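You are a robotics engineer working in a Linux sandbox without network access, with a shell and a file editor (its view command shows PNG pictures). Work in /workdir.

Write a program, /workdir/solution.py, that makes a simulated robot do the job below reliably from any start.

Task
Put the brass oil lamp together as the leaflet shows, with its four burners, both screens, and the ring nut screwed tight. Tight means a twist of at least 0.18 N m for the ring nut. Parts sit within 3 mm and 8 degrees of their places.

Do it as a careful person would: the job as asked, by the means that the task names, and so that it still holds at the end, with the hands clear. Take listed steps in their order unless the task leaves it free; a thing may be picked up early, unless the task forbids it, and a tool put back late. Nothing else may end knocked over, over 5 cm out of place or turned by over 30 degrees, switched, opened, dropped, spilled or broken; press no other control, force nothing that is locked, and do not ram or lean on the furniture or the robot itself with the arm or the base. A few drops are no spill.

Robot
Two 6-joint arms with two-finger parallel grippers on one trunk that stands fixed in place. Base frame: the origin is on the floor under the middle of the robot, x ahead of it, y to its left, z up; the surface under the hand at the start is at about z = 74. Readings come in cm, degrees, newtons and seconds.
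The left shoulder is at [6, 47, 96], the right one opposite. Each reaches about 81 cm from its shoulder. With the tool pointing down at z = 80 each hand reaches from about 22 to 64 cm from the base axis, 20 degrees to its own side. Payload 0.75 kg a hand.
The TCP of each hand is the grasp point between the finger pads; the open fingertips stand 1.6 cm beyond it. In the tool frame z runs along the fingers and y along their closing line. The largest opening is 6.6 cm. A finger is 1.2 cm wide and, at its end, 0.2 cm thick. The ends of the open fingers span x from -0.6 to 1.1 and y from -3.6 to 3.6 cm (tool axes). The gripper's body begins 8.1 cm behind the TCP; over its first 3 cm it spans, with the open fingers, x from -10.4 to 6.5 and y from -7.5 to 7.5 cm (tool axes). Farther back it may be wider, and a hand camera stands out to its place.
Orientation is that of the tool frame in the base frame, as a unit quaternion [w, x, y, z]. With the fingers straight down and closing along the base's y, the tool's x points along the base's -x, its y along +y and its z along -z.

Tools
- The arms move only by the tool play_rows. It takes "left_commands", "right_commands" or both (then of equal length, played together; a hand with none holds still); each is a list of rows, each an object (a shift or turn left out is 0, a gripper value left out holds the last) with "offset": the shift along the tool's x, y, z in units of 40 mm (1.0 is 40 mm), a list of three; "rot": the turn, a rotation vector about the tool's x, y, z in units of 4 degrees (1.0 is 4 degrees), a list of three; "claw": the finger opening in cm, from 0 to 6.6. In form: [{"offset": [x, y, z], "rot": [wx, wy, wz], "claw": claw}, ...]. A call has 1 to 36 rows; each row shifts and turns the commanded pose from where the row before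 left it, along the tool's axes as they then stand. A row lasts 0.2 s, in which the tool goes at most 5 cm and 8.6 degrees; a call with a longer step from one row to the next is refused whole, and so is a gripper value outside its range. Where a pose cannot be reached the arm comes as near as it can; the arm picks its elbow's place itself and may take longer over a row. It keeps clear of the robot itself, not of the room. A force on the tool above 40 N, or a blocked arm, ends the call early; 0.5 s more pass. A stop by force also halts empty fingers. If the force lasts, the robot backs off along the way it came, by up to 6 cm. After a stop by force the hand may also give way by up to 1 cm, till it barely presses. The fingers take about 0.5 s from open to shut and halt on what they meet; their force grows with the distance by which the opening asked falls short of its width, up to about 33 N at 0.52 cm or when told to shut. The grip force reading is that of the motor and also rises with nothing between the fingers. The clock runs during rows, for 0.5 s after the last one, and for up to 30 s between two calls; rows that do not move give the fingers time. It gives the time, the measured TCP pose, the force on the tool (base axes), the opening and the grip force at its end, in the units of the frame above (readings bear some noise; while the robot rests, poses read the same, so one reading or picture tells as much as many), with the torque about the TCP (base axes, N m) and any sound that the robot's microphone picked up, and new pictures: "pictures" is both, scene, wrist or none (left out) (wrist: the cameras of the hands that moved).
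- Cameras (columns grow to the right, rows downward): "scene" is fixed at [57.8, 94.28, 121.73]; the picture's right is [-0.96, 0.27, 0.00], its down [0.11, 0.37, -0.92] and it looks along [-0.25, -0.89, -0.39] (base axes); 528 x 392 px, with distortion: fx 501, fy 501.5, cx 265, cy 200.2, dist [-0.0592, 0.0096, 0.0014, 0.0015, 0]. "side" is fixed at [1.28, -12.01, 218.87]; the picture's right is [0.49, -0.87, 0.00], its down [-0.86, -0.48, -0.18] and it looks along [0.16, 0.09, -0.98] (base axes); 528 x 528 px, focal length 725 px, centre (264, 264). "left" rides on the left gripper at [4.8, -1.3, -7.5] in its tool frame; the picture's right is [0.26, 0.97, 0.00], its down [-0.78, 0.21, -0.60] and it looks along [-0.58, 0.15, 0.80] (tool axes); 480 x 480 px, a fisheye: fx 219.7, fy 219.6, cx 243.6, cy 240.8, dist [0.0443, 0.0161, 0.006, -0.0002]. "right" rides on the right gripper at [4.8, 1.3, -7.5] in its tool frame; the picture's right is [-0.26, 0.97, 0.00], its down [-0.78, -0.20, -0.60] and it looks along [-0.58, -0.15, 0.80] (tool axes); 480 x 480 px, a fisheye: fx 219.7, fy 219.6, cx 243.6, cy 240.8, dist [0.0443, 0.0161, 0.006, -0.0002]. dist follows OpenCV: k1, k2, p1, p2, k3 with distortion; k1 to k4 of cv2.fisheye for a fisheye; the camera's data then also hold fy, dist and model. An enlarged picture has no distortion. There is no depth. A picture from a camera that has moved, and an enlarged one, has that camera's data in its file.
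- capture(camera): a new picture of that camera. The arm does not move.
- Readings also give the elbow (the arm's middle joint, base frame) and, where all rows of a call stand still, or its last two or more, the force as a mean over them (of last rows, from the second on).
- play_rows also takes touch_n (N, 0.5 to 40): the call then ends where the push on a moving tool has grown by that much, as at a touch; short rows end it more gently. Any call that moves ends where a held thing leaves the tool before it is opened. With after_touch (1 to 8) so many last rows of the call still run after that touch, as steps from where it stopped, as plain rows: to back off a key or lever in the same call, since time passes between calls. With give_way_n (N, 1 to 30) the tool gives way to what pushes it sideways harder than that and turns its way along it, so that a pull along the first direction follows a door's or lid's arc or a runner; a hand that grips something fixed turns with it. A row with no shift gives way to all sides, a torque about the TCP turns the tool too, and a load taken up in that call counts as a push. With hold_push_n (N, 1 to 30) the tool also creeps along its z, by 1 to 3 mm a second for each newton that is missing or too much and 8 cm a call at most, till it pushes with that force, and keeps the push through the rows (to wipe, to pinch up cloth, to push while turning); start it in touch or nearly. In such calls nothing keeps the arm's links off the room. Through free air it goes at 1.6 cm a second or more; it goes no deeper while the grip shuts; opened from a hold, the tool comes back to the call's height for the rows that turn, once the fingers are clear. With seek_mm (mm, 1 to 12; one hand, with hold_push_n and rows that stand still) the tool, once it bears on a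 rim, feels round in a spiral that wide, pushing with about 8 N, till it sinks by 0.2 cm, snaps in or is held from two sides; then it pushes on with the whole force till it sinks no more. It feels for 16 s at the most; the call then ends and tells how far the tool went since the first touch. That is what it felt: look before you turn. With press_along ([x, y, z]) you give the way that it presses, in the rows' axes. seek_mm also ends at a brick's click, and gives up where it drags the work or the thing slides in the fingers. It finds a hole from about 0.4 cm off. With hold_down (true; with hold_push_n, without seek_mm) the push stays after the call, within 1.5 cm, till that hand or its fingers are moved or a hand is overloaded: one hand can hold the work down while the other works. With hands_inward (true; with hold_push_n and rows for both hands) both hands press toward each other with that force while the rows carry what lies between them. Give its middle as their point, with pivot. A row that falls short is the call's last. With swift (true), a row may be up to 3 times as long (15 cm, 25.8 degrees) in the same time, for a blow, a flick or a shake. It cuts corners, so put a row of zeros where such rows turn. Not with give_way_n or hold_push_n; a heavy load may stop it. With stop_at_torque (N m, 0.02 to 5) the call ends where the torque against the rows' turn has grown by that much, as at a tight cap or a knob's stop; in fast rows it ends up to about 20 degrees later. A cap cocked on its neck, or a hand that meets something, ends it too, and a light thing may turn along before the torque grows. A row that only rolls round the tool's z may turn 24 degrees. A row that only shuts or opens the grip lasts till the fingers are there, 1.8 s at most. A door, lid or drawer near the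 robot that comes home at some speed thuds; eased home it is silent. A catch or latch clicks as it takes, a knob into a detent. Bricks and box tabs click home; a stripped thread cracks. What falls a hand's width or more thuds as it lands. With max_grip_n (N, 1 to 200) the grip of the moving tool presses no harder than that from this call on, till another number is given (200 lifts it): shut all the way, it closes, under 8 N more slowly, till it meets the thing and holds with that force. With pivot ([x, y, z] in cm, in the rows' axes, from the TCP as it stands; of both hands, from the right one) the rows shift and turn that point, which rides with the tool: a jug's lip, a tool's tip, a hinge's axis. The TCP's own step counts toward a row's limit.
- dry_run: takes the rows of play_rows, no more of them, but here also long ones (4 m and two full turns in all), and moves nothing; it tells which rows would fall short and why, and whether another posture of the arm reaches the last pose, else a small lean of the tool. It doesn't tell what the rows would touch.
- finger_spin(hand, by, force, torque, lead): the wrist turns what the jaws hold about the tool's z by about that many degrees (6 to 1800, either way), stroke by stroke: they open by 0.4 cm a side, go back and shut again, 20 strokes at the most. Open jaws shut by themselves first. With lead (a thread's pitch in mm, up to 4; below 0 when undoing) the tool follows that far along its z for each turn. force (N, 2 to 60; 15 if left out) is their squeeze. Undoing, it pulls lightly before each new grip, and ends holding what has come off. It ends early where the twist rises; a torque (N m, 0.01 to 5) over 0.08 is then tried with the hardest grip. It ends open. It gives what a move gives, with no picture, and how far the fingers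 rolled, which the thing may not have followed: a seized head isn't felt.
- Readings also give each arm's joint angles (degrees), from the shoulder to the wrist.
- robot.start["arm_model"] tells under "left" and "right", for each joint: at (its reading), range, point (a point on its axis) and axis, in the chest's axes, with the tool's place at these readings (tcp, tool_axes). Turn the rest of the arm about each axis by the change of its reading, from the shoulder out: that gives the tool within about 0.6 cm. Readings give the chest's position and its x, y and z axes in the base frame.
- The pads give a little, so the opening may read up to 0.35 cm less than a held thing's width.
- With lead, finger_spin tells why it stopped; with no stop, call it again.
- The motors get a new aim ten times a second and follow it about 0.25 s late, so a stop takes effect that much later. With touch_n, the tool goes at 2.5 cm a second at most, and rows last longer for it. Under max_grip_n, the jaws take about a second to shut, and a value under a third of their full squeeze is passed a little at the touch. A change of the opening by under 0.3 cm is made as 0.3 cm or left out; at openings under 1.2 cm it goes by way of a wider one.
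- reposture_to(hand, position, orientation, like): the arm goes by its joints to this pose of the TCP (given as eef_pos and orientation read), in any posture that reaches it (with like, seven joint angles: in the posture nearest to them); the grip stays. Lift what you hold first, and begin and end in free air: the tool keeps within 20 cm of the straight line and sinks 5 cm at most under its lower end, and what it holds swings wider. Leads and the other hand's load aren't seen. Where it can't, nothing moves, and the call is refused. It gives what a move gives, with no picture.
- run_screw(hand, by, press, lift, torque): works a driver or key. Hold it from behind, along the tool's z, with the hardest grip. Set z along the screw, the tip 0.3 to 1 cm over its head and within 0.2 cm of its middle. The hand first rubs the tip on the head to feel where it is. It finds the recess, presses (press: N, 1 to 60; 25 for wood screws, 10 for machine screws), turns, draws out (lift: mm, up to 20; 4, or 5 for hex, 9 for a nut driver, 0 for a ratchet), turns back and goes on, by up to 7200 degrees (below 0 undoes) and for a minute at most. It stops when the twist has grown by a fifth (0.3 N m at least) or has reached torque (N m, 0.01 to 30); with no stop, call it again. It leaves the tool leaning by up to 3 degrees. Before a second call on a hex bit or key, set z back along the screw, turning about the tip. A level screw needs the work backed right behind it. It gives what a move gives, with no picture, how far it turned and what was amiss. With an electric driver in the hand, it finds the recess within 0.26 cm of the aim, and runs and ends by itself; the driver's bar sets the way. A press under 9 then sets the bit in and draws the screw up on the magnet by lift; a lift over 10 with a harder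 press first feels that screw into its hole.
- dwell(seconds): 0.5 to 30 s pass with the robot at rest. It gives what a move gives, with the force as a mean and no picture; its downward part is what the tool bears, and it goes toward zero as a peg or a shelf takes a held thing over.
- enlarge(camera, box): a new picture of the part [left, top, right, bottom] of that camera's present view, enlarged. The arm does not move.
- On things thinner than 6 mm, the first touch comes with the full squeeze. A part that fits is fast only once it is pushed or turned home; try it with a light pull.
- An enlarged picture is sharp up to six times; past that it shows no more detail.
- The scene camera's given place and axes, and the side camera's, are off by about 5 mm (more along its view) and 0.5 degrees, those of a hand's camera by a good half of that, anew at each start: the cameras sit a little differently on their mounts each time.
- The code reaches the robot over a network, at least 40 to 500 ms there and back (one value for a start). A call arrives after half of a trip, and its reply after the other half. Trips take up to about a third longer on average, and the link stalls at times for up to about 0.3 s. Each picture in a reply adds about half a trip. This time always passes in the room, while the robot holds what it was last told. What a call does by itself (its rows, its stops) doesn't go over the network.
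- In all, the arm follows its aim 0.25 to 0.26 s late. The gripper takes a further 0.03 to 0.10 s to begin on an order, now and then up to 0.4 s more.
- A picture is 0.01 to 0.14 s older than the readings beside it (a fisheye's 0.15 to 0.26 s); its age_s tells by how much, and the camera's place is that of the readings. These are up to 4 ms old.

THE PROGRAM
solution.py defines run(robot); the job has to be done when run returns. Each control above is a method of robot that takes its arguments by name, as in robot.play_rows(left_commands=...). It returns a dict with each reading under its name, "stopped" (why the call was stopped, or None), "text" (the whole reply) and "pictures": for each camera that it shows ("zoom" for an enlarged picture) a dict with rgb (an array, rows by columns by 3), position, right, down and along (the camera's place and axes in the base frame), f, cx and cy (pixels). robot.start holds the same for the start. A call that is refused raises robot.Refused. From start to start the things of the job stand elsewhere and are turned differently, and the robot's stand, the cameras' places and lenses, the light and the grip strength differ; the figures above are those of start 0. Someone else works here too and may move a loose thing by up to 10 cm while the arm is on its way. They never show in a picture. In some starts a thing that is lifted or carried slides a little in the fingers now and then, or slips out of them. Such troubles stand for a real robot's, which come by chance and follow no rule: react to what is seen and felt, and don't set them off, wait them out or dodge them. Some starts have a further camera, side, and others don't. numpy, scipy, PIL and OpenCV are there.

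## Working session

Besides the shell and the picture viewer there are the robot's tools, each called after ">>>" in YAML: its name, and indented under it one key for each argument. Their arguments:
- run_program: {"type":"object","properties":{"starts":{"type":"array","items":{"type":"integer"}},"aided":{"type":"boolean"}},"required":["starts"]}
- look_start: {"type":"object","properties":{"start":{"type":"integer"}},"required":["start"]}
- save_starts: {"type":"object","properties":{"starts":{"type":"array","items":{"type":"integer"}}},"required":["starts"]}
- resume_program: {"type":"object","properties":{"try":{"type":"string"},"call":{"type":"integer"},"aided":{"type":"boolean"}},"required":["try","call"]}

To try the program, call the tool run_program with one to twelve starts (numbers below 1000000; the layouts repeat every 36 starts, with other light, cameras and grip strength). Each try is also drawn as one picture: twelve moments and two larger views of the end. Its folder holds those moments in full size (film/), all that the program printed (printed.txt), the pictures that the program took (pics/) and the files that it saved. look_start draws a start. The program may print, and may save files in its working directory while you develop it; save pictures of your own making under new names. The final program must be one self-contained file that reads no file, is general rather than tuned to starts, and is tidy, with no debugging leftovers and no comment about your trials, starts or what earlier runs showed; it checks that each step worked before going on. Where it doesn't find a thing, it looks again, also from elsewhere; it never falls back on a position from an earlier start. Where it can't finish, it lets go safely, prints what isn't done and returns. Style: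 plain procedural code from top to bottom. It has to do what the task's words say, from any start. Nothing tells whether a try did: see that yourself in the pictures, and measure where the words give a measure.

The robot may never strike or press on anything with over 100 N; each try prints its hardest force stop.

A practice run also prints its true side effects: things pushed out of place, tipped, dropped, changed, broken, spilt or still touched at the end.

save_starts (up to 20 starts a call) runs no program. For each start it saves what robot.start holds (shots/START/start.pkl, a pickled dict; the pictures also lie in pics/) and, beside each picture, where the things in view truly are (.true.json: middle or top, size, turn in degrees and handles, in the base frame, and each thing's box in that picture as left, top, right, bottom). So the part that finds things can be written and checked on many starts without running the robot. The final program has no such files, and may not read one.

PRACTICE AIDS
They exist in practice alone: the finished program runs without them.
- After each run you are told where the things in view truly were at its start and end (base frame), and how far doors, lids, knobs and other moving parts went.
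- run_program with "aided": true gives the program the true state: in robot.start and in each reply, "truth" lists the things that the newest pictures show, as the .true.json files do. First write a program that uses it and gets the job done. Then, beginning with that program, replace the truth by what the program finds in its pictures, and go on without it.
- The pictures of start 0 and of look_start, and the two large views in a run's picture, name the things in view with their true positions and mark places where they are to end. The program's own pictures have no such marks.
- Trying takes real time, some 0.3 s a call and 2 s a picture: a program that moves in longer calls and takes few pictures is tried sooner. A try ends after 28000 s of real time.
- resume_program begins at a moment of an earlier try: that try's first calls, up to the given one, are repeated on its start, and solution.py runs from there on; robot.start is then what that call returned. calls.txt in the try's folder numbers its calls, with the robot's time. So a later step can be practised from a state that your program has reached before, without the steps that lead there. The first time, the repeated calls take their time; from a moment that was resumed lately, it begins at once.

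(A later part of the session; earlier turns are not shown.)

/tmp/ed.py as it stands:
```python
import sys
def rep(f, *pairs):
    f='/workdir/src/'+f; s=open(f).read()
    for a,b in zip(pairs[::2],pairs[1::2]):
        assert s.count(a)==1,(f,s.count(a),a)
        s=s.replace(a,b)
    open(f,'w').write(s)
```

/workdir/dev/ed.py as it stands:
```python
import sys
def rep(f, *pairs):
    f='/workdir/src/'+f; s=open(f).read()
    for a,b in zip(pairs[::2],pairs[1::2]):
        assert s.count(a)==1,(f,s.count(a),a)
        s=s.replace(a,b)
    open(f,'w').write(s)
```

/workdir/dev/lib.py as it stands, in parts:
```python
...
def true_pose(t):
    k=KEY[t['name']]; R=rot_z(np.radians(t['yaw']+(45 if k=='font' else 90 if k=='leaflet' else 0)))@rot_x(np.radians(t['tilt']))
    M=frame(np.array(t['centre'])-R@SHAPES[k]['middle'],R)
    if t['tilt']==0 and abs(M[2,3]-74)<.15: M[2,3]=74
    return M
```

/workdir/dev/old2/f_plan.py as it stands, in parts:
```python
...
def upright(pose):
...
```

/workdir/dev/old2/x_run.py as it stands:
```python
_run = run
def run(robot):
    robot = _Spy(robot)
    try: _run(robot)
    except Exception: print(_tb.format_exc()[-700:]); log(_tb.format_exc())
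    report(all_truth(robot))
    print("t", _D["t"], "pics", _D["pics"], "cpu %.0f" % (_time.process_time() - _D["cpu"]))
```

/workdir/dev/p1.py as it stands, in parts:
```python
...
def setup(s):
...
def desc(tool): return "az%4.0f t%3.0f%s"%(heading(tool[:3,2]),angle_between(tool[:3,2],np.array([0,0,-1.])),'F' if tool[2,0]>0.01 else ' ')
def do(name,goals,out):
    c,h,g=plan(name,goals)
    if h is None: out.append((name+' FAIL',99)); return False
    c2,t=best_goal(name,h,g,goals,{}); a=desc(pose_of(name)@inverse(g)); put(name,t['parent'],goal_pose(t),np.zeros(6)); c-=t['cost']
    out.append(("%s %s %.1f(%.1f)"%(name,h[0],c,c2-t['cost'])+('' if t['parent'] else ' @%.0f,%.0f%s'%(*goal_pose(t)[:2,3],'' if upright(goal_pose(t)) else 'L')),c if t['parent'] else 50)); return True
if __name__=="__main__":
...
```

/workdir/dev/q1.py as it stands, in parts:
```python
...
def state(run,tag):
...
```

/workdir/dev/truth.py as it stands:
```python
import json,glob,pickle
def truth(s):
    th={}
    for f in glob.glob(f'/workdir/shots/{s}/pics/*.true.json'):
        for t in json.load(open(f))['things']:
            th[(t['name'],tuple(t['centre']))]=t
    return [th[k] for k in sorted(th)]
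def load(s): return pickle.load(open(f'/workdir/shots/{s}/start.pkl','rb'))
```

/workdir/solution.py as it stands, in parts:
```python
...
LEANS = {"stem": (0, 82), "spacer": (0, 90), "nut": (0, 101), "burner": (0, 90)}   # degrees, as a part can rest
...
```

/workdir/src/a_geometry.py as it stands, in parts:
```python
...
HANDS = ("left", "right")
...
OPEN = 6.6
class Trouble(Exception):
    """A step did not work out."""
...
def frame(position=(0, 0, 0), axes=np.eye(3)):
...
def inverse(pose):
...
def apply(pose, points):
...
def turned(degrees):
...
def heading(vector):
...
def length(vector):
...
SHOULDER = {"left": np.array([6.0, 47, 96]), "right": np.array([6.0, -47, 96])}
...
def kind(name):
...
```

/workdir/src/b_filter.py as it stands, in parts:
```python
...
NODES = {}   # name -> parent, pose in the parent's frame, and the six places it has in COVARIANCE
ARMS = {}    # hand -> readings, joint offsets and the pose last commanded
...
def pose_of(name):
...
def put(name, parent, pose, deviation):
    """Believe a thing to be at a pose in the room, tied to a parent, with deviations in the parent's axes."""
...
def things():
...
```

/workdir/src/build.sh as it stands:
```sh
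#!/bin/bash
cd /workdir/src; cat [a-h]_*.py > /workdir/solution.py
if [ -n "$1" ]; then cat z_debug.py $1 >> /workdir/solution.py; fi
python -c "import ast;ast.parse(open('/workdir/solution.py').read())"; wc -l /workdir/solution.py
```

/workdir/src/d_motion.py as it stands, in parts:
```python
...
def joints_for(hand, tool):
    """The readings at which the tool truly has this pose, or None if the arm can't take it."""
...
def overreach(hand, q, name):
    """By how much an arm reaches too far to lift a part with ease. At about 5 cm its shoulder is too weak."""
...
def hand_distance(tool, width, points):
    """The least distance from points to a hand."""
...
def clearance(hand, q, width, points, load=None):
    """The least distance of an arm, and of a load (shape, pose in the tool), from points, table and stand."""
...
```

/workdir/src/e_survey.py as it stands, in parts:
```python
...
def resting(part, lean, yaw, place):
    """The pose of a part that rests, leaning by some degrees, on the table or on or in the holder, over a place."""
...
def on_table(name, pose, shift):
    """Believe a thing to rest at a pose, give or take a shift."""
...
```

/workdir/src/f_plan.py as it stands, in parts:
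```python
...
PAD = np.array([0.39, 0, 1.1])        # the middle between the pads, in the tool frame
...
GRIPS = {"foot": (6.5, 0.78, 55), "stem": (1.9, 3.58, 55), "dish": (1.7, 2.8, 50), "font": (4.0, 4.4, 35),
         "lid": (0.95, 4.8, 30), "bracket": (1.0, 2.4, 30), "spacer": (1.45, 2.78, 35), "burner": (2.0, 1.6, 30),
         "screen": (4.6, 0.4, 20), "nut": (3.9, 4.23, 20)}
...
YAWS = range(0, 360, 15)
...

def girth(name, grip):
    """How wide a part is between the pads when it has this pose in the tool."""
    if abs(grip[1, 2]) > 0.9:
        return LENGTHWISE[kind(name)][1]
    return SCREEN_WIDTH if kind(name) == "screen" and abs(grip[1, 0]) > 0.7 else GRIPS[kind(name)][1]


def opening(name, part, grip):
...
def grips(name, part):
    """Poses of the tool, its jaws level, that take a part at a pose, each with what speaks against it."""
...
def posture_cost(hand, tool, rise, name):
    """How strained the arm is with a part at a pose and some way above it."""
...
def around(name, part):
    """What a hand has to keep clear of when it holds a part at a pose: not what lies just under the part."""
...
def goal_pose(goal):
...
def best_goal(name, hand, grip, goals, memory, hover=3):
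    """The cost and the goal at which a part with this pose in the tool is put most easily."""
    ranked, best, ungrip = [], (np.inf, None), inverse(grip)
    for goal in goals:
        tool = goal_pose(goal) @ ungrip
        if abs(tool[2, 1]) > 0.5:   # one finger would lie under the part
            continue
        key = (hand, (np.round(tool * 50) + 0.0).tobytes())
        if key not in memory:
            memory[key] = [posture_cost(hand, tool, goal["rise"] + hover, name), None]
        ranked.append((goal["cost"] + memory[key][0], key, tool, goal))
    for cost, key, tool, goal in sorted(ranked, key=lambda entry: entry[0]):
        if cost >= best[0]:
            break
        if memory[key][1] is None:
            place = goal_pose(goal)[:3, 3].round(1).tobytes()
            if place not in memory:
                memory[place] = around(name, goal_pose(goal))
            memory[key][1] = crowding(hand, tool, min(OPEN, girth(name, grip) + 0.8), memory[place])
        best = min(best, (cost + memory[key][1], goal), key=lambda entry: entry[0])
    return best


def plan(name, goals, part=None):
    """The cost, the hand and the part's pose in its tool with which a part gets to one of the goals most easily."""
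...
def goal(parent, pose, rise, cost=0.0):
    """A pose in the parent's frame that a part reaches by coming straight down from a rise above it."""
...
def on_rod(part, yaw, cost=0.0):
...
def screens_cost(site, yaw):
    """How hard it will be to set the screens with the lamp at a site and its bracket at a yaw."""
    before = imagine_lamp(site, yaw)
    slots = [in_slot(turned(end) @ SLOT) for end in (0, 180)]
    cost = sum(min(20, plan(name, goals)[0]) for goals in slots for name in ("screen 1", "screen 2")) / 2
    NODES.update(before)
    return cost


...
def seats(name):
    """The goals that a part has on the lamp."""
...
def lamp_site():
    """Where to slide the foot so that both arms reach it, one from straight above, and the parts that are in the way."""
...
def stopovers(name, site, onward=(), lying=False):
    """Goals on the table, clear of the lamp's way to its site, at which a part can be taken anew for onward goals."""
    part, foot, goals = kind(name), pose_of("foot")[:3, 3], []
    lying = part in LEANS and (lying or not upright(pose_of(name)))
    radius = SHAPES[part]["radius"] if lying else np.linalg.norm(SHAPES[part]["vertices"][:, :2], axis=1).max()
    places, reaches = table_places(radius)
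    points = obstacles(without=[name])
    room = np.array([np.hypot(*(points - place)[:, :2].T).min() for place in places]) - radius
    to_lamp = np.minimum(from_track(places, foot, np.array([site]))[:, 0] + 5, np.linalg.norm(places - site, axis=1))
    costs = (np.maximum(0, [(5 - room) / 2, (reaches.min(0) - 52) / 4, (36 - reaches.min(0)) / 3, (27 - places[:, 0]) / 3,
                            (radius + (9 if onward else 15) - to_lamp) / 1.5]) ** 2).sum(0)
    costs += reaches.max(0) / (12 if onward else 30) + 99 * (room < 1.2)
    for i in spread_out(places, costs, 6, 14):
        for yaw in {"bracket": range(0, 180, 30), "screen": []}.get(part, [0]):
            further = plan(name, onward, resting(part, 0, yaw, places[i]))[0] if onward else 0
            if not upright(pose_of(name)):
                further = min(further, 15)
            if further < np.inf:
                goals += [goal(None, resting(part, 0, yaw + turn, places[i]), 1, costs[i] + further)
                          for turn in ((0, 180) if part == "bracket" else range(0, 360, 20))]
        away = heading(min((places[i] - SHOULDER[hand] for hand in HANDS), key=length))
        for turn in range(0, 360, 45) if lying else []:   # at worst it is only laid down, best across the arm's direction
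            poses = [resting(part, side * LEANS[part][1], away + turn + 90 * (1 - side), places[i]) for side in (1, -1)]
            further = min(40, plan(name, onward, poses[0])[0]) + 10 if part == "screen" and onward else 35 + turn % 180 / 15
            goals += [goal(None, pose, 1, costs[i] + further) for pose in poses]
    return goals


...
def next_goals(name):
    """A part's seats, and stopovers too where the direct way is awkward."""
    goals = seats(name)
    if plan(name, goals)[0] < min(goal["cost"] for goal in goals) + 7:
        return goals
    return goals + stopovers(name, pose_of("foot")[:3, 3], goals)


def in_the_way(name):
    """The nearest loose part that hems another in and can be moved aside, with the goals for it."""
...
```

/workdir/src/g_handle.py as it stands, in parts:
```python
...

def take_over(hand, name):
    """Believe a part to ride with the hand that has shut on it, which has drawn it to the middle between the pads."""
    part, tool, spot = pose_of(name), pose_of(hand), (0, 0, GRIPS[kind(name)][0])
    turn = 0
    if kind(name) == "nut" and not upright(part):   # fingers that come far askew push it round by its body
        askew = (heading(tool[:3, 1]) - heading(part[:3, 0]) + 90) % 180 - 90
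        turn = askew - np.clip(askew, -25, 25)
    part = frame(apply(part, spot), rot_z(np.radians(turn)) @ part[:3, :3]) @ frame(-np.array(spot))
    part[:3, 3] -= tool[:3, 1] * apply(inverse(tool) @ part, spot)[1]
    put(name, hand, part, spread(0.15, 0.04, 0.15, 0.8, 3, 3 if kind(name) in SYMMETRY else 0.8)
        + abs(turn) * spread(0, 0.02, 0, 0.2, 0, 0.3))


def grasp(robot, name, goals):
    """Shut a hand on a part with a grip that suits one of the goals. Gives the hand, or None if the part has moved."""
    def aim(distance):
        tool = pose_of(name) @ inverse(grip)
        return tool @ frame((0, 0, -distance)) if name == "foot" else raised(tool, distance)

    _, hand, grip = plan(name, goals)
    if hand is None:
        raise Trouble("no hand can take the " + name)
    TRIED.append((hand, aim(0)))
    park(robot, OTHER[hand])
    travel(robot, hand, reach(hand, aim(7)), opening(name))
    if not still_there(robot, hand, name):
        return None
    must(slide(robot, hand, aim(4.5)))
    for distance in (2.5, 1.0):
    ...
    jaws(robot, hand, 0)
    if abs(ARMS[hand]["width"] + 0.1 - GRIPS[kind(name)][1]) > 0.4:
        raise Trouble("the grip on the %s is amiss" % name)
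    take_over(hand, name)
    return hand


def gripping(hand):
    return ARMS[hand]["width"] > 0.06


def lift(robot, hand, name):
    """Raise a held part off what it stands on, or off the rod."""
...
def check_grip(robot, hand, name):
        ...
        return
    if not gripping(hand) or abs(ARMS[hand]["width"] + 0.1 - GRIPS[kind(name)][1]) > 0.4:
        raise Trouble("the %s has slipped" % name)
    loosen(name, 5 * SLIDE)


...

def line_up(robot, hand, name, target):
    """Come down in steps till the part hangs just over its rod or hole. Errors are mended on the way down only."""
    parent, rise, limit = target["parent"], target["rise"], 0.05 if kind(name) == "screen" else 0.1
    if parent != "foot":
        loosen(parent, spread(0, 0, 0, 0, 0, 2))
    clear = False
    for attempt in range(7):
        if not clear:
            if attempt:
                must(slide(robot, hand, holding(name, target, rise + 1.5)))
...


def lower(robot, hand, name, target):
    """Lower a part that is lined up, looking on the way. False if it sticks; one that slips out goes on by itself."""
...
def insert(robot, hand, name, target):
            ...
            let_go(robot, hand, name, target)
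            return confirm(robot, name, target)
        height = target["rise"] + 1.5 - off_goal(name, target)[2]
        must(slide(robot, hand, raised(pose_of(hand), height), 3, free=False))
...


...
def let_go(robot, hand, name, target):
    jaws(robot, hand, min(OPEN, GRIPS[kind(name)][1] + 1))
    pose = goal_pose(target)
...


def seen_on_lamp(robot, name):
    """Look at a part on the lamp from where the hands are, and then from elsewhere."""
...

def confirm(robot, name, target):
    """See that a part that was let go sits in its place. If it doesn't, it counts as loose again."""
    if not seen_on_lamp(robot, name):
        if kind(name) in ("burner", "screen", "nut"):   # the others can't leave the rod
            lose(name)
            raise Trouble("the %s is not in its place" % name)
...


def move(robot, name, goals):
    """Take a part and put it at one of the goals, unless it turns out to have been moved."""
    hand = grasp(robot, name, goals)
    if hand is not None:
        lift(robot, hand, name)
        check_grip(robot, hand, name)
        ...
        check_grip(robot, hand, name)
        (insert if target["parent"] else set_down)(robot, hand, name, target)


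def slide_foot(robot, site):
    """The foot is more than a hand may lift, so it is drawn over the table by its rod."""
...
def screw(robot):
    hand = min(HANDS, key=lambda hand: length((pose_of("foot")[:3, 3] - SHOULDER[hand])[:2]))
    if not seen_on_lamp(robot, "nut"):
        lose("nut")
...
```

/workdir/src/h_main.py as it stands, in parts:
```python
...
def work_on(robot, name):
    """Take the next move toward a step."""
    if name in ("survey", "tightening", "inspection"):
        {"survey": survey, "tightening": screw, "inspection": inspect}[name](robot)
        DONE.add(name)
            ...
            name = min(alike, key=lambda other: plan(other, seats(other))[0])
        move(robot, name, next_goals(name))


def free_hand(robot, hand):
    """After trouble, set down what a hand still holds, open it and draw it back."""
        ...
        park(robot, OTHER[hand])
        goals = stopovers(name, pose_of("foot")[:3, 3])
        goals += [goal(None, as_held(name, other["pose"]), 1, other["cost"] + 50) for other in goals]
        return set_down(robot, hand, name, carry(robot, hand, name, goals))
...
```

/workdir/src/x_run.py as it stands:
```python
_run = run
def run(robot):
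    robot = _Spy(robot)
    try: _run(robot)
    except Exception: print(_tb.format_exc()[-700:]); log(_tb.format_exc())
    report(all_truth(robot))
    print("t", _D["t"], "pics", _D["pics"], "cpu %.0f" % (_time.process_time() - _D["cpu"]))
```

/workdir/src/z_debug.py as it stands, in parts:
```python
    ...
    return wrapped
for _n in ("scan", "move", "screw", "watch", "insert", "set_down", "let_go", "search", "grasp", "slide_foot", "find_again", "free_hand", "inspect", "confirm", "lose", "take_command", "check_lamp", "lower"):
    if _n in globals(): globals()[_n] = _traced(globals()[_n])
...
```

```bash
cd /workdir/dev; python - <<'E'
from ed import rep
rep('f_plan.py','''            poses = [resting(part, side * LEANS[part][1], away + turn + 90 * (1 - side), places[i]) for side in (1, -1)]
            further = min(40, plan(name, onward, poses[0])[0]) + 10 if part == "screen" and onward else 35 + turn % 180 / 15
            goals += [goal(None, pose, 1, costs[i] + further) for pose in poses]
''','''            pose = resting(part, LEANS[part][1], away + turn, places[i])
            further = min(40, plan(name, onward, pose)[0]) + 10 if part == "screen" and onward else 35 + turn % 180 / 15
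            goals.append(goal(None, pose, 1, costs[i] + further))
''','abs(tool[2, 1]) > 0.5:','abs(tool[2, 1]) > 0.9:',
'''    if plan(name, goals)[0] < min(goal["cost"] for goal in goals) + 7:
        return goals
''','''    if kind(name) == "screen" and upright(pose_of(name)) or plan(name, goals)[0] < min(goal["cost"] for goal in goals) + 7:
        return goals
''')
rep('g_handle.py','def take_over(hand, name):','def take_over(hand, name, grip):',
'''pose_of(hand), (0, 0, GRIPS[kind(name)][0])
''','''pose_of(hand), apply(inverse(grip), PAD)
''',
'''    if kind(name) == "nut" and not upright(part):   # fingers that come far askew push it round by its body
''','''    if name == "nut" and not upright(part) and girth(name, grip) > 1:   # fingers far askew push it round by its body
''',
'frame(-np.array(spot))','frame(-spot)',
'aim(7)), opening(name))','aim(7)), opening(name, pose_of(name), grip))',
'''    if abs(ARMS[hand]["width"] + 0.1 - GRIPS[kind(name)][1]) > 0.4:
        raise Trouble("the grip on the %s is amiss" % name)
    take_over(hand, name)
    return hand


def gripping(hand):
    return ARMS[hand]["width"] > 0.06
''','''    if not gripping(hand, girth(name, grip)):
        raise Trouble("the grip on the %s is amiss" % name)
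    take_over(hand, name, grip)
    return hand


def gripping(hand, width=None):
    """Whether there is something between the shut fingers, and of that width if one is given."""
    return ARMS[hand]["width"] > 0.06 and (width is None or abs(ARMS[hand]["width"] + 0.1 - width) < 0.4)
''',
'''    if not gripping(hand) or abs(ARMS[hand]["width"] + 0.1 - GRIPS[kind(name)][1]) > 0.4:
''','''    if not gripping(hand, girth(name, NODES[name]["pose"])):
''',
'min(OPEN, GRIPS[kind(name)][1] + 1))','min(OPEN, girth(name, NODES[name]["pose"]) + 1))',
'''        line_up(robot, hand, name, target)
        seated = lower(robot, hand, name, target)
''','''        try:
            line_up(robot, hand, name, target)
        except Trouble:
            if gripping(hand):
                raise
            let_go(robot, hand, name, target)   # it has slipped out, and may have dropped into its place
            return confirm(robot, name, target, False)
        seated = lower(robot, hand, name, target)
''',
'''            return confirm(robot, name, target)
''','''            return confirm(robot, name, target, kind(name) not in ("burner", "screen", "nut"))
''',
'''def confirm(robot, name, target):
    """See that a part that was let go sits in its place. If it doesn't, it counts as loose again."""
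    if not seen_on_lamp(robot, name):
        if kind(name) in ("burner", "screen", "nut"):   # the others can't leave the rod
''','''def confirm(robot, name, target, threaded):
    """See that a part sits in its place, else it counts as loose again. One threaded on the rod can't have left it."""
    if not seen_on_lamp(robot, name):
        if not threaded:
''',
'''    hand = grasp(robot, name, goals)
    if hand is not None:
        lift(robot, hand, name)''','''    hand = grasp(robot, name, goals)
    if hand is not None:
        lift(robot, hand, name)''')
rep('h_main.py','''    if name in ("survey", "tightening", "inspection"):
''','''    if any(map(held, HANDS)):
        for hand in filter(held, HANDS):
            free_hand(robot, hand)
    elif name in ("survey", "tightening", "inspection"):
''',
'''        move(robot, name, next_goals(name))
''','''        goals = next_goals(name)
        move(robot, *((name, goals) if plan(name, goals)[1] else in_the_way(name)))
''',
'''stopovers(name, pose_of("foot")[:3, 3])
''','''stopovers(name, pose_of("foot")[:3, 3], lying=True)
''')
E
sed -i "s/90 if k=='leaflet' else 0/90 if k in('leaflet','screen') else 0/" lib.py
cat > q2.py <<'E'
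from q1 import *
from p1 import desc
def fix():
    for n in ('screen 1','screen 2'): NODES[n]['pose']=NODES[n]['pose']@turned(90)
for run,tag,name in [('027_start12','21nut','nut'),('027_start13','07stem','stem'),('027_start11','16nut','nut'),('027_start12','09font','font')]:
    state(run,tag); fix()
    for k in range(4):
        t0=time.time(); goals=next_goals(name); c,h,g=plan(name,goals)
        if h is None: print('none',in_the_way(name)[0]); break
        c2,t=best_goal(name,h,g,goals,{}); T=pose_of(name)@inverse(g)
        print(run,name,'%.1f'%c,h,desc(T),'girth',girth(name,g),'over %.1f'%overreach(h,joints_for(h,T),name),'->',t['parent'],goal_pose(t)[:3,3],upright(goal_pose(t)),desc(goal_pose(t)@inverse(g)),'%.1f %.0fs'%(t['cost'],time.time()-t0))
        put(name,t['parent'],goal_pose(t),np.zeros(6))
        if t['parent']: break
E
python q2.py
```

```text
027_start12 nut 63.1 right az  32 t 40  girth 0.69 over 0.0 -> None [31.23 11.31 75.46] False az -13 t 45  43.2 2s
027_start12 nut 5.1 right az  78 t  5  girth 4.23 over 0.0 -> foot [34.85 -5.52 94.38] True az -14 t 96F 0.0 3s
027_start13 stem 54.5 right az  55 t 15  girth 4.5 over 0.0 -> None [ 51.05 -16.16  75.52] False az  50 t 15  42.2 27s
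027_start13 stem 2.9 right az 122 t 25F girth 3.58 over 0.0 -> foot [31.44  9.84 76.55] True az 119 t 57  0.0 2s
027_start11 nut 38.6 right az   1 t 25  girth 4.23 over 0.0 -> foot [34.45  5.59 94.39] True az  39 t124  0.0 4s
027_start12 font 10.1 left az -15 t 40  girth 4.4 over 5.2 -> foot [34.85 -5.48 83.48] True az -44 t 40  2.7 17s
```

```bash
cd /workdir/dev; python - <<'E'
from ed import rep
rep('f_plan.py','else 35 + turn % 180 / 15','else 20 + turn % 180 / 15')
E
python q2.py; (C=8 timeout 550 python p1.py 1 3 4 5 6 7 12 > o1.txt 2>&1 &) ; C=8 timeout 500 python p1.py 11 13 15 2 16; sleep 20; cat o1.txt
```

```text
027_start12 nut 48.1 right az  32 t 40  girth 0.69 over 0.0 -> None [31.23 11.31 75.46] False az -13 t 45  28.2 2s
027_start12 nut 5.1 right az  78 t  5  girth 4.23 over 0.0 -> foot [34.85 -5.52 94.38] True az -14 t 96F 0.0 3s
027_start13 stem 39.5 right az  55 t 15  girth 4.5 over 0.0 -> None [ 51.05 -16.16  75.52] False az  50 t 15  27.2 23s
027_start13 stem 2.9 right az 122 t 25F girth 3.58 over 0.0 -> foot [31.44  9.84 76.55] True az 119 t 57  0.0 2s
027_start11 nut 34.6 right az   1 t 30  girth 4.23 over 0.0 -> None [ 41.61 -24.93  75.46] False az -41 t 30  27.0 3s
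027_start11 nut 3.0 right az 119 t 45F girth 4.23 over 0.0 -> foot [34.45  5.59 94.39] True az  89 t 56  0.0 1s
027_start12 font 10.1 left az -15 t 40  girth 4.4 over 5.2 -> foot [34.85 -5.48 83.48] True az -44 t 40  2.7 17s
11 [53.  5.] 49s burner 3 l 0.4(0.0) @48,18; stem l 2.1(0.2) @47,25; foot r 3.6(2.3) @35,8; nut r 6.4(3.0) @54,-25L
13 [44.  9.] 57s stem r 1.7(0.1) @52,-18; foot r 4.6(3.0) @31,10
15 [38.  6.] 41s foot r 3.9(2.1) @36,8
2 [38. 10.] 99s bracket r 8.4(2.4); nut r 19.6(11.7)
16 [39.  9.] 81s bracket r 8.6(2.5); nut r 4.7(3.3) @38,-7L
1 [53.  7.] 45s stem r 1.7(0.2) @54,-29; foot r 4.1(2.6) @33,9
3 [51.  3.] 105s stem r 1.8(0.3) @55,-33; foot r 3.6(2.0) @35,14; screen 1 FAIL; screen 2 FAIL
4 [49.  1.] 43s bracket l 5.7(1.8) @55,50; stem r 1.7(0.2) @56,-33; foot r 4.0(2.3) @33,6
5 [47.  5.] 68s nut r 8.3(2.4) @45,-35; foot r 3.7(2.1) @35,8; burner 3 l 12.2(0.6)
6 [46.  5.] 68s foot r 4.0(2.4) @33,4; bracket r 13.3(2.7); nut r 17.8(7.8)
```

```bash
cd /workdir/dev; cat o1.txt | tail -2; cat > q3.py <<'E'
from p1 import *
setup(3)
for n in things(): print(n,pose_of(n)[:3,3],'%.0f'%heading(pose_of(n)[:3,0]))
for name in ('screen 1','screen 2'):
    part=pose_of(name); points=around(name,part)
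    for cost,tool in grips(name,part):
        for hand in HANDS:
            q=joints_for(hand,tool)
            if q is not None and cost<1: print(name,hand,desc(tool),round(cost,1),round(posture_cost(hand,tool,7,name),1),round(hand_distance(tool,2.4,points),2),round(clearance(hand,q,2.4,points),2))
E
python q3.py | awk 'NR<17 || NR%3==0'
```

```text
5 [47.  5.] 68s nut r 8.3(2.4) @45,-35; foot r 3.7(2.1) @35,8; burner 3 l 12.2(0.6)
6 [46.  5.] 68s foot r 4.0(2.4) @33,4; bracket r 13.3(2.7); nut r 17.8(7.8)
spacer [30.5  1.4 74. ] 170
stem [32.9 10.8 74. ] -15
holder [ 43.1 -13.4  74. ] -87
lid [65. 42. 74.] -75
dish [40.3 28.8 74. ] 91
screen 1 [ 48.7  -10.4   74.55] 3
screen 2 [ 49.1  -16.3   74.55] 3
foot [51.1  3.4 74. ] 95
font [57.5 24.9 74. ] -130
nut [ 45.85 -25.75  75.47] 89
bracket [ 57.1 -17.1  74. ] 95
burner 1 [37.  -3.8 74. ] 69
burner 2 [39.3  0.6 74. ] 55
burner 3 [ 39.6 -27.3  74. ] -131
burner 4 [62.2  5.5 74. ] 108
leaflet [70.  0. 74.] 0
screen 1 right az   3 t  0  0.4 0.2 3.17 3.17
screen 1 right az   3 t 15  0.0 0.3 3.25 3.25
screen 1 right az   3 t 30  0.1 0.7 3.15 3.15
screen 1 right az   3 t 45  0.7 1.7 3.12 3.12
screen 1 right az-177 t  5  0.2 2.6 3.13 3.13
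screen 2 right az   3 t  0  0.4 0.1 3.1 3.1
screen 2 right az   3 t 15  0.0 0.2 3.01 3.01
screen 2 right az   3 t 30  0.1 0.7 2.99 2.99
screen 2 right az   3 t 45  0.7 2.1 3.05 3.05
screen 2 right az-177 t  5  0.2 2.8 3.1 3.1
screen 2 right az-177 t 20  0.0 3.7 3.14 3.14
```

```bash
cd /workdir/dev; cat o1.txt | tail -2; cat > q3.py <<'E'
from p1 import *
import lib
setup(3)
_sc=screens_cost
_so=spread_out
def so(places,costs,*a):
    r=_so(places,costs,*a)
    for i in r: print(places[i][:2],'%.1f'%costs[i],[round(_sc(places[i],y),1) for y in range(0,180,30)])
    return r
lib.spread_out=so
print(lamp_site())
E
python q3.py
```

```text
5 [47.  5.] 68s nut r 8.3(2.4) @45,-35; foot r 3.7(2.1) @35,8; burner 3 l 12.2(0.6)
6 [46.  5.] 68s foot r 4.0(2.4) @33,4; bracket r 13.3(2.7); nut r 17.8(7.8)
[35.2 13.5] 8.3 [21.9, 7.0, 3.3, 7.8, 22.0, 40.0]
[38.2 12. ] 9.2 [21.7, 6.3, 3.3, 9.1, 22.3, 40.0]
[35.2  9. ] 10.3 [20.8, 3.0, 1.4, 4.0, 20.9, 22.6]
[41.2 12. ] 10.8 [22.2, 7.3, 4.6, 21.5, 24.1, 40.0]
[38.2  9. ] 11.0 [20.9, 3.7, 2.0, 6.2, 21.2, 25.6]
[35.2  6. ] 13.7 [20.7, 1.9, 0.9, 2.8, 20.8, 21.3]
[38.2 15. ] 13.9 [23.6, 11.5, 5.4, 21.8, 24.5, 40.0]
[35.2 16.5] 13.9 [24.0, 21.8, 5.3, 21.8, 23.9, 40.0]
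[41.2 15. ] 14.6 [24.5, 22.3, 6.6, 22.4, 27.8, 40.0]
[41.2  9. ] 15.5 [21.2, 4.4, 2.9, 9.6, 22.0, 31.8]
(array([35.2, 13.5, 74. ]), ['stem'])
```

```bash
cd /workdir/dev; cat > q3.py <<'E'
from p1 import *
setup(3); out=[]
do('stem',stopovers('stem',np.array([35.2,13.5,74])),out)
put('foot',None,frame((35.2,13.5,74),pose_of('foot')[:3,:3]),np.zeros(6))
for name in ['stem','dish','font','burner 1','burner 2','burner 3','burner 4','lid','bracket','spacer','nut','screen 1','screen 2']:
    t0=time.time(); g=next_goals(name)
    if name in('font','bracket'): print([round(x['cost'],1) for x in g[:6]])
    do(name,g,out); print(out[-1],heading(NODES[name]['pose'][:3,0]),'%.0fs'%(time.time()-t0))
E
python q3.py; cat o1.txt | tail -2
```

```text
('stem r 4.1(1.7)', 4.078178866080381) 119.99999999999999 3s
('dish l 5.7(2.8)', 5.676036599854484) 105.00000000000001 4s
[np.float64(9.1), np.float64(8.3), np.float64(9.1), np.float64(12.8), np.float64(24.4), np.float64(11.1)]
('font l 0.3(0.1)', np.float64(0.305438628944513)) 105.00000000000001 8s
('burner 1 r 0.3(0.1)', 0.33864823210781636) -135.00000000000003 1s
('burner 2 r 0.3(0.2)', 0.3114229646571638) -135.0 1s
('burner 3 r 5.3(2.4)', 5.281475325832419) -45.000000000000014 2s
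('burner 4 l 1.7(1.0)', 1.6737143041855123) -135.00000000000003 0s
('lid l 1.1(0.0)', 1.0951552217117506) 135.0 1s
[40.0, 40.0, 3.3, 3.3, np.float64(13.5), np.float64(13.5)]
('bracket r 4.4(1.8)', 4.438600458508674) -30.00000000000003 53s
('spacer l 3.3(1.2)', 3.2931757392863332) 119.99999999999999 4s
('nut r 3.4(2.0)', 3.3684614276655855) 105.00000000000001 1s
('screen 1 FAIL', 99) 3.0000000000000004 0s
('screen 2 FAIL', 99) 3.0000000000000004 0s
7 [36.  0.] 81s foot r 4.1(2.0) @36,9; burner 4 r 16.6(2.8)
12 [39.  4.] 45s foot l 4.4(2.2) @35,-8; nut r 15.6(4.3) @32,10L
```

```bash
cd /workdir/dev; cat > q3.py <<'E'
from p1 import *
setup(3); out=[]
do('stem',stopovers('stem',np.array([35.2,13.5,74])),out)
put('foot',None,frame((35.2,13.5,74),pose_of('foot')[:3,:3]),np.zeros(6))
for name in ['stem','dish','font','burner 1','burner 2','burner 3','burner 4','lid']:
    do(name,next_goals(name),out)
g=seats('bracket')[2:]
print(plan('bracket',g)[:2])
S=stopovers('bracket',pose_of('foot')[:3,3],g)
import collections
P=collections.defaultdict(list)
for s in S: P[tuple(s['pose'][:2,3].round())].append(s)
for p,l in P.items(): print(p,[(round(heading(s['pose'][:3,0])),round(s['cost'])) for s in l[::2]],plan('bracket',l)[:2])
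E
python q3.py
```

```text
(inf, None)
(np.float64(52.0), np.float64(24.0)) [(0, 14), (30, 14), (60, 15), (90, 14), (120, 14), (150, 13)] (inf, None)
(np.float64(48.0), np.float64(30.0)) [(0, 14), (30, 14), (60, 15), (90, 14), (120, 14), (150, 14)] (inf, None)
(np.float64(42.0), np.float64(33.0)) [(0, 14), (30, 14), (60, 15), (90, 14), (120, 14), (150, 14)] (inf, None)
(np.float64(54.0), np.float64(30.0)) [(0, 14), (30, 14), (60, 15), (90, 15), (120, 14), (150, 14)] (inf, None)
(np.float64(48.0), np.float64(36.0)) [(0, 14), (30, 14), (60, 15), (90, 15), (120, 14), (150, 14)] (inf, None)
(np.float64(42.0), np.float64(39.0)) [(0, 14), (30, 15), (60, 15), (90, 15), (120, 15), (150, 14)] (inf, None)
(np.float64(54.0), np.float64(36.0)) [(0, 14), (30, 15), (60, 15), (90, 15), (120, 15), (150, 14)] (inf, None)
(np.float64(54.0), np.float64(18.0)) [(0, 15), (30, 15), (60, 16), (90, 15), (120, 14), (150, 14)] (inf, None)
(np.float64(48.0), np.float64(42.0)) [(0, 15), (30, 15), (60, 15), (90, 16), (120, 15), (150, 15)] (inf, None)
(np.float64(42.0), np.float64(45.0)) [(0, 15), (30, 15), (60, 15), (90, 16), (120, 15), (150, 15)] (inf, None)
```

```bash
cd /workdir/dev; python - <<'E'
from ed import rep
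rep('f_plan.py','''    costs = (np.maximum(0, [(5 - room) / 2, (reaches.min(0) - 52) / 4, (36 - reaches.min(0)) / 3, (27 - places[:, 0]) / 3,
                            (radius + (9 if onward else 15) - to_lamp) / 1.5]) ** 2).sum(0)
''','''    taker = HANDS.index(NODES[name]["parent"] or nearest_hand(pose_of(name)[:3, 3]))
    costs = (np.maximum(0, [(5 - room) / 2, (reaches.min(0) - 52) / 4, (36 - reaches.min(0)) / 3, (27 - places[:, 0]) / 3,
                            (reaches[taker] - 62) / 3, (radius + (9 if onward else 15) - to_lamp) / 1.5]) ** 2).sum(0)
''',
'''        for yaw in {"bracket": range(0, 180, 30), "screen": []}.get(part, [0]):
            further = plan(name, onward, resting(part, 0, yaw, places[i]))[0] if onward else 0
            if not upright(pose_of(name)):
                further = min(further, 15)
            if further < np.inf:
                goals += [goal(None, resting(part, 0, yaw + turn, places[i]), 1, costs[i] + further)
                          for turn in ((0, 180) if part == "bracket" else range(0, 360, 20))]
''','''        if part != "screen":
            further = plan(name, onward, resting(part, 0, 0, places[i]))[0] if onward else 0
            goals += [goal(None, resting(part, 0, yaw, places[i]), 1, costs[i] + min(further, 15 if lying else np.inf))
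                      for yaw in range(0, 360, 20)]
''',
'''        away = heading(min((places[i] - SHOULDER[hand] for hand in HANDS), key=length))
''','''        away = heading(places[i] - SHOULDER[nearest_hand(places[i])])
''',
'''    return goals + stopovers(name, pose_of("foot")[:3, 3], goals)
''','''    if name == "bracket" and upright(pose_of(name)):   # its stopover is the rod, on which it sits askew for the time
        askew = [on_rod(name, yaw) for yaw in YAWS]
        return goals + [{**other, "cost": 6 + plan(name, goals, goal_pose(other))[0], "askew": True} for other in askew]
    return goals + stopovers(name, pose_of("foot")[:3, 3], goals)
''',
'''def girth(''','''def nearest_hand(point):
    return min(HANDS, key=lambda hand: length(point - SHOULDER[hand]))


def girth(''')
rep('g_handle.py','''    hand = min(HANDS, key=lambda hand: length((pose_of("foot")[:3, 3] - SHOULDER[hand])[:2]))
''','''    hand = nearest_hand(pose_of("foot")[:3, 3])
''',
'''        (insert if target["parent"] else set_down)(robot, hand, name, target)
''','''        (insert if target["parent"] else set_down)(robot, hand, name, target)
        if "askew" in target:
            on_table(name, pose_of(name), 0.2)
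''')
E
sed -i "s/put(name,t\['parent'\],goal_pose(t),np.zeros(6)); c-=t/put(name,None if 'askew' in t else t['parent'],goal_pose(t),np.zeros(6)); c-=t/; s/,c if t\['parent'\] else 50))/,c if t['parent'] and 'askew' not in t else 50))/" p1.py
(C=8 timeout 570 python p1.py 3 6 8 17 18 19 20 21 22 > o1.txt 2>&1 &) ; C=8 timeout 560 python p1.py 23 24 25 26 27 28 29 30 31; sleep 5; cat o1.txt
```

```text
23 [30.  5.] 26s 
24 [36. -2.] 25s foot l 4.3(2.4) @32,-3
25 [50.  6.] 64s stem l 2.0(0.1) @50,18; foot r 3.7(2.3) @35,8; stem l 9.1(4.2); spacer r 18.7(1.1)
26 [50. -2.] 39s stem l 2.0(0.1) @32,-6; foot r 3.9(2.2) @36,9; bracket r 8.2(2.5)
27 [35. 10.] 44s bracket r 13.2(3.7)
28 [40. -9.] 26s foot l 3.9(2.2) @33,-9
29 [40. 11.] 30s bracket l 2.8(1.0) @58,60
30 [42.  5.] 85s burner 2 l 0.6(0.0) @41,21; nut l 8.6(2.0) @41,57; foot r 3.9(2.2) @32,8
31 [47.  0.] 24s stem r 1.9(0.1) @29,9; foot l 4.1(2.3) @34,-6
3 [51.  3.] 44s stem r 2.0(0.5) @31,-4; foot r 3.6(2.0) @35,14; bracket r 4.6(1.8)
6 [46.  5.] 34s foot r 4.0(2.4) @33,4; bracket r 13.3(2.7); nut r 17.8(7.8)
8 [49. 10.] 25s burner 3 l 0.8(0.0) @34,24; burner 1 l 0.5(0.1) @46,21; foot r 4.2(3.0) @32,6
17 [41. -3.] 26s foot r 4.2(2.2) @32,6
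18 [27. -4.] 29s 
19 [41.  8.] 78s foot r 3.9(2.1) @34,10
20 [42.  6.] 34s spacer l 1.9(0.3) @35,25; burner 1 l 0.5(0.0) @50,15; foot r 3.8(2.0) @36,8
21 [55.  5.] 33s stem l 1.9(0.4) @46,18; foot r 3.7(2.5) @34,6
22 [37.  3.] 31s foot l 4.8(2.7) @31,4
```

```bash
cd /workdir/src; sed -i 's/for _n in ("scan",/for _n in ("in_the_way", "scan",/' z_debug.py; ./build.sh x_run.py; cat x_t1.py
```

```text
2088 /workdir/solution.py
ORDER = ["stem", "dish", "font", "burner 1", "burner 2", "burner 3", "burner 4", "lid", "bracket", "spacer"]
def run(robot):
    robot = _Spy(robot)
    try:
        begin(robot); survey(robot); save_state("survey"); log("table", pose_of("table")[:3, 3])
        check_foot(robot)
        site, blockers = lamp_site(); log("site", site, blockers)
        for name in blockers:
            goals = stopovers(name, 0, site); place(robot, pick(robot, name, goals), name, goals)
        if length(site - pose_of("foot")[:3, 3]) > 1: slide_foot(robot, site)
        save_state("foot")
        for name in ORDER:
            goals = seats(name)
            place(robot, pick(robot, name, goals), name, goals); save_state(name.replace(" ", ""))
    except Exception: print(_tb.format_exc()[-600:])
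    report(all_truth(robot))
    print("t", _D["t"], "pics", _D["pics"], "cpu", _time.process_time() - _D["cpu"])
```

>>> run_program:
  starts: [11,12,13,15,3,1]
  aided: true

```text
start 11: the program ran to its end; ended at 1669 s after 1011 calls; force stops 0; side effects: none; picture: runs/028_start11/film.png
truly, at the start (base frame, cm): lamp foot middle [53.4, 5.4, 84.5], turned 104.0 degrees; baluster stem middle [30.4, 6.7, 76.2], turned -178.0 degrees; drip dish middle [37.9, 36.3, 75.2], turned -91.0 degrees; oil font middle [60.7, 29.1, 76.1], turned -176.0 degrees; wick burner middle [37.5, 4.9, 75.6], turned -132.0 degrees; wick burner middle [32.9, -29.1, 75.6], turned -40.0 degrees; wick burner middle [31.3, -33.4, 75.6], turned 16.0 degrees; wick burner middle [40.3, -27.9, 75.6], turned 103.0 degrees; copper lid middle [54.4, 44.6, 74.9], turned -117.0 degrees; screen bracket middle [55.7, -28.6, 74.7], turned -172.0 degrees; ball spacer middle [31.8, -24.2, 75.4], turned 84.0 degrees; green screen middle [48.2, -10.4, 78.2], turned -88.0 degrees; green screen middle [48.4, -16.4, 78.2], turned -88.0 degrees; ring nut middle [64.8, -15.9, 74.9], turned 65.0 degrees; burner holder middle [42.5, -13.4, 74.8], turned -88.0 degrees
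truly, at the end (base frame, cm): lamp foot middle [33.8, 6.2, 84.5], turned 101.0 degrees; baluster stem middle [33.8, 6.1, 78.8], turned -14.0 degrees; drip dish middle [33.8, 6.2, 82.3], turned -2.0 degrees; oil font middle [33.8, 6.2, 85.6], turned 135.0 degrees; wick burner middle [33.8, 0.1, 87.1], turned -147.0 degrees; wick burner middle [40.1, 6.3, 87.1], turned -41.0 degrees; wick burner middle [33.9, 12.4, 87.1], turned -99.0 degrees; wick burner middle [27.7, 6.2, 87.1], turned 118.0 degrees; copper lid middle [33.9, 6.2, 88.6], turned -178.0 degrees; screen bracket middle [33.8, 6.2, 90.2], turned -45.0 degrees; ball spacer middle [33.8, 6.2, 92.3], turned 54.0 degrees; green screen middle [28.4, 11.7, 93.4], turned -45.0 degrees; green screen middle [39.2, 0.7, 93.4], turned -45.0 degrees; ring nut middle [33.8, 6.3, 96.7], turned 96.0 degrees; burner holder middle [42.5, -13.4, 74.8], turned -88.0 degrees
the lamp has been moved
the lamp is put together
t 1667.7 pics 533 cpu 303

start 12: the program ran to its end; ended at 1603 s after 941 calls; force stops 0; side effects: none; picture: runs/028_start12/film.png
truly, at the start (base frame, cm): lamp foot middle [38.8, 3.8, 84.5], turned 42.0 degrees; baluster stem middle [58.2, 0.8, 76.2], turned -23.0 degrees; drip dish middle [41.1, 29.6, 75.2], turned 93.0 degrees; oil font middle [69.8, 24.2, 76.1], turned 76.0 degrees; wick burner middle [61.5, -36.0, 75.6], turned -3.0 degrees; wick burner middle [59.0, -17.2, 75.6], turned -46.0 degrees; wick burner middle [65.4, -27.6, 75.6], turned -149.0 degrees; wick burner middle [36.4, -35.9, 75.6], turned 100.0 degrees; copper lid middle [57.4, 27.5, 74.9], turned -72.0 degrees; screen bracket middle [52.9, -10.2, 74.7], turned 91.0 degrees; ball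 spacer middle [30.2, -26.1, 75.4], turned -65.0 degrees; green screen middle [49.0, -23.8, 78.2], turned -91.0 degrees; green screen middle [48.8, -29.8, 78.2], turned -91.0 degrees; ring nut middle [65.8, -10.3, 74.9], turned 34.0 degrees; burner holder middle [43.1, -26.4, 74.8], turned -91.0 degrees
truly, at the end (base frame, cm): lamp foot middle [34.7, -6.7, 84.5], turned 43.0 degrees; baluster stem middle [34.7, -6.7, 78.8], turned 37.0 degrees; drip dish middle [34.7, -6.8, 82.3], turned -56.0 degrees; oil font middle [34.6, -6.7, 85.6], turned 45.0 degrees; wick burner middle [28.4, -6.8, 87.1], turned 41.0 degrees; wick burner middle [40.8, -6.7, 87.1], turned 13.0 degrees; wick burner middle [34.6, -12.9, 87.1], turned -91.0 degrees; wick burner middle [34.6, -0.6, 87.1], turned 72.0 degrees; copper lid middle [34.6, -6.8, 88.6], turned -117.0 degrees; screen bracket middle [34.6, -6.7, 90.2], turned 135.0 degrees; ball spacer middle [34.7, -6.8, 92.3], turned 10.0 degrees; green screen middle [29.4, -1.6, 93.4], turned -45.0 degrees; green screen middle [40.1, -12.1, 93.4], turned -45.0 degrees; ring nut middle [34.7, -6.7, 96.7], turned 26.0 degrees; burner holder middle [43.1, -26.4, 74.8], turned -91.0 degrees
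the nut can't be lined up
the lamp is put together
t 1601.8 pics 507 cpu 284

start 13: the program ran to its end; ended at 1337 s after 924 calls; force stops 0; side effects: none; picture: runs/028_start13/film.png
truly, at the start (base frame, cm): lamp foot middle [43.5, 9.0, 84.5], turned -90.0 degrees; baluster stem middle [26.8, 6.7, 76.2], turned -72.0 degrees; drip dish middle [34.2, 50.7, 75.2], turned -135.0 degrees; oil font middle [43.6, 25.4, 76.1], turned -138.0 degrees; wick burner middle [24.7, -5.3, 75.6], turned 66.0 degrees; wick burner middle [37.3, -18.7, 75.6], turned 17.0 degrees; wick burner middle [35.8, -23.8, 75.6], turned 82.0 degrees; wick burner middle [59.6, -13.1, 75.6], turned -144.0 degrees; copper lid middle [60.3, 41.3, 74.9], turned -55.0 degrees; screen bracket middle [55.0, 2.4, 74.7], turned -90.0 degrees; ball spacer middle [30.7, -22.8, 75.4], turned 157.0 degrees; green screen middle [42.9, -5.6, 78.2], turned -91.0 degrees; green screen middle [42.8, -11.6, 78.2], turned -91.0 degrees; ring nut middle [47.1, -24.8, 74.9], turned 22.0 degrees; burner holder middle [37.1, -8.2, 74.8], turned -91.0 degrees
truly, at the end (base frame, cm): lamp foot middle [32.2, 9.8, 84.5], turned -91.0 degrees; baluster stem middle [32.2, 9.8, 78.8], turned -129.0 degrees; drip dish middle [32.2, 9.8, 82.3], turned 14.0 degrees; oil font middle [32.2, 9.8, 85.6], turned -120.0 degrees; wick burner middle [30.6, 15.8, 87.1], turned 144.0 degrees; wick burner middle [26.2, 8.2, 87.1], turned 19.0 degrees; wick burner middle [38.2, 11.4, 87.1], turned -173.0 degrees; wick burner middle [33.8, 3.8, 87.1], turned -99.0 degrees; copper lid middle [32.2, 9.8, 88.6], turned -117.0 degrees; screen bracket middle [32.2, 9.8, 90.2], turned -30.0 degrees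; ball spacer middle [32.2, 9.8, 92.3], turned -119.0 degrees; green screen middle [38.8, 5.9, 93.4], turned -30.0 degrees; green screen middle [25.7, 13.6, 93.4], turned -30.0 degrees; ring nut middle [32.2, 9.9, 96.7], turned 94.0 degrees
the lamp is put together
t 1336.6 pics 535 cpu 358

start 15: the program ran to its end; ended at 1499 s after 889 calls; force stops 0; side effects: none; picture: runs/028_start15/film.png
truly, at the start (base frame, cm): lamp foot middle [38.4, 6.1, 84.5], turned 82.0 degrees; baluster stem middle [52.4, 23.2, 76.2], turned 43.0 degrees; drip dish middle [34.3, 53.4, 75.2], turned 138.0 degrees; oil font middle [39.3, 24.2, 76.1], turned -154.0 degrees; wick burner middle [40.6, -23.7, 75.6], turned 173.0 degrees; wick burner middle [26.5, -1.6, 75.6], turned 160.0 degrees; wick burner middle [28.8, -31.5, 75.6], turned -158.0 degrees; wick burner middle [36.0, -26.9, 75.6], turned 55.0 degrees; copper lid middle [59.2, 44.9, 74.9], turned -104.0 degrees; screen bracket middle [54.2, 4.2, 74.7], turned -98.0 degrees; ball spacer middle [48.3, -28.4, 75.4], turned 126.0 degrees; green screen middle [45.5, -10.4, 78.2], turned -88.0 degrees; green screen middle [45.7, -16.4, 78.2], turned -88.0 degrees; ring nut middle [59.1, -14.7, 74.9], turned -46.0 degrees; burner holder middle [39.8, -13.3, 74.8], turned -88.0 degrees; leaflet middle [76.8, 11.7, 87.3], turned -97.0 degrees
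truly, at the end (base frame, cm): lamp foot middle [37.8, 6.8, 84.5], turned 80.0 degrees; baluster stem middle [37.8, 6.8, 78.8], turned 11.0 degrees; drip dish middle [37.9, 6.8, 82.3], turned 121.0 degrees; oil font middle [37.8, 6.8, 85.6], turned 149.0 degrees; wick burner middle [39.3, 0.8, 87.1], turned -161.0 degrees; wick burner middle [31.8, 5.2, 87.1], turned 86.0 degrees; wick burner middle [36.3, 12.8, 87.1], turned 114.0 degrees; wick burner middle [43.8, 8.4, 87.1], turned 31.0 degrees; copper lid middle [37.8, 6.8, 88.6], turned -150.0 degrees; screen bracket middle [37.8, 6.8, 90.2], turned -30.0 degrees; ball spacer middle [37.8, 6.8, 92.3], turned 110.0 degrees; green screen middle [44.3, 3.0, 93.4], turned -31.0 degrees; green screen middle [31.4, 10.6, 93.4], turned -30.0 degrees; ring nut middle [37.9, 6.9, 96.7], turned 38.0 degrees; burner holder middle [39.8, -13.3, 74.8], turned -88.0 degrees
the lamp is put together
t 1497.3 pics 494 cpu 256

start 3: the program ran to its end; ended at 1384 s after 1001 calls; force stops 0; side effects: none; picture: runs/028_start3/film.png
truly, at the start (base frame, cm): lamp foot middle [51.1, 3.4, 84.5], turned 95.0 degrees; baluster stem middle [32.9, 10.8, 76.2], turned -15.0 degrees; drip dish middle [40.3, 28.8, 75.2], turned 91.0 degrees; oil font middle [57.5, 24.9, 76.1], turned -175.0 degrees; wick burner middle [39.6, -27.3, 75.6], turned -131.0 degrees; wick burner middle [37.0, -3.8, 75.6], turned 69.0 degrees; wick burner middle [39.3, 0.6, 75.6], turned 55.0 degrees; wick burner middle [62.2, 5.5, 75.6], turned 108.0 degrees; copper lid middle [65.0, 42.0, 74.9], turned -75.0 degrees; screen bracket middle [57.1, -17.1, 74.7], turned 95.0 degrees; ball spacer middle [30.5, 1.4, 75.4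], turned 170.0 degrees; green screen middle [48.7, -10.4, 78.2], turned -87.0 degrees; green screen middle [49.1, -16.3, 78.2], turned -87.0 degrees; ring nut middle [48.8, -25.8, 74.9], turned 89.0 degrees; burner holder middle [43.1, -13.4, 74.8], turned -87.0 degrees
truly, at the end (base frame, cm): lamp foot middle [36.5, 12.7, 84.5], turned 93.0 degrees; baluster stem middle [36.5, 12.7, 78.8], turned 168.0 degrees; drip dish middle [36.5, 12.7, 82.3], turned 117.0 degrees; oil font middle [36.5, 12.7, 85.6], turned 146.0 degrees; wick burner middle [35.4, 18.7, 87.1], turned 148.0 degrees; wick burner middle [30.5, 11.5, 87.1], turned 81.0 degrees; wick burner middle [37.8, 6.6, 87.1], turned 69.0 degrees; wick burner middle [42.6, 13.8, 87.1], turned 59.0 degrees; copper lid middle [36.6, 12.7, 88.6], turned -123.0 degrees; screen bracket middle [36.5, 12.7, 90.2], turned 146.0 degrees; ball spacer middle [36.5, 12.7, 92.3], turned -163.0 degrees; green screen middle [30.3, 16.9, 93.4], turned -34.0 degrees; green screen middle [42.7, 8.4, 93.4], turned -34.0 degrees; ring nut middle [36.5, 12.7, 96.7], turned 66.0 degrees; burner holder middle [43.1, -13.5, 74.8], turned -88.0 degrees
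the stem can't be lined up
the lamp is put together
t 1383.3 pics 547 cpu 305

start 1: the program ran to its end; ended at 1223 s after 828 calls; force stops 0; side effects: none; picture: runs/028_start1/film.png
truly, at the start (base frame, cm): lamp foot middle [52.6, 7.1, 84.5], turned -7.0 degrees; baluster stem middle [35.8, 7.2, 76.2], turned -141.0 degrees; drip dish middle [34.1, 37.7, 75.2], turned 84.0 degrees; oil font middle [52.3, 24.0, 76.1], turned 41.0 degrees; wick burner middle [31.7, 26.5, 75.6], turned -160.0 degrees; wick burner middle [36.1, -23.0, 75.6], turned -147.0 degrees; wick burner middle [46.2, -22.5, 75.6], turned -129.0 degrees; wick burner middle [42.0, -0.9, 75.6], turned 38.0 degrees; copper lid middle [55.2, 47.1, 74.9], turned -86.0 degrees; screen bracket middle [57.6, -13.3, 74.7], turned -116.0 degrees; ball spacer middle [48.8, -17.4, 75.4], turned 151.0 degrees; green screen middle [39.5, -8.0, 78.2], turned -76.0 degrees; green screen middle [40.9, -13.8, 78.2], turned -76.0 degrees; ring nut middle [38.7, -31.7, 74.9], turned 142.0 degrees; burner holder middle [34.6, -12.0, 74.8], turned -76.0 degrees
truly, at the end (base frame, cm): lamp foot middle [31.5, 7.5, 84.5], turned -8.0 degrees; baluster stem middle [31.5, 7.5, 78.8], turned 38.0 degrees; drip dish middle [31.5, 7.5, 82.3], turned 113.0 degrees; oil font middle [31.5, 7.5, 85.6], turned 44.0 degrees; wick burner middle [31.7, 13.6, 87.1], turned -176.0 degrees; wick burner middle [25.3, 7.6, 87.1], turned -149.0 degrees; wick burner middle [31.3, 1.3, 87.1], turned -102.0 degrees; wick burner middle [37.7, 7.3, 87.1], turned -23.0 degrees; copper lid middle [31.5, 7.4, 88.6], turned -149.0 degrees; screen bracket middle [31.5, 7.5, 90.2], turned -46.0 degrees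; ball spacer middle [31.5, 7.5, 92.3], turned 164.0 degrees; green screen middle [26.2, 13.1, 93.4], turned -46.0 degrees; green screen middle [36.7, 2.0, 93.4], turned -46.0 degrees; ring nut middle [31.5, 7.5, 96.7], turned 95.0 degrees; burner holder middle [34.6, -12.0, 74.8], turned -76.0 degrees
the lamp is put together
t 1222.7 pics 446 cpu 253
```

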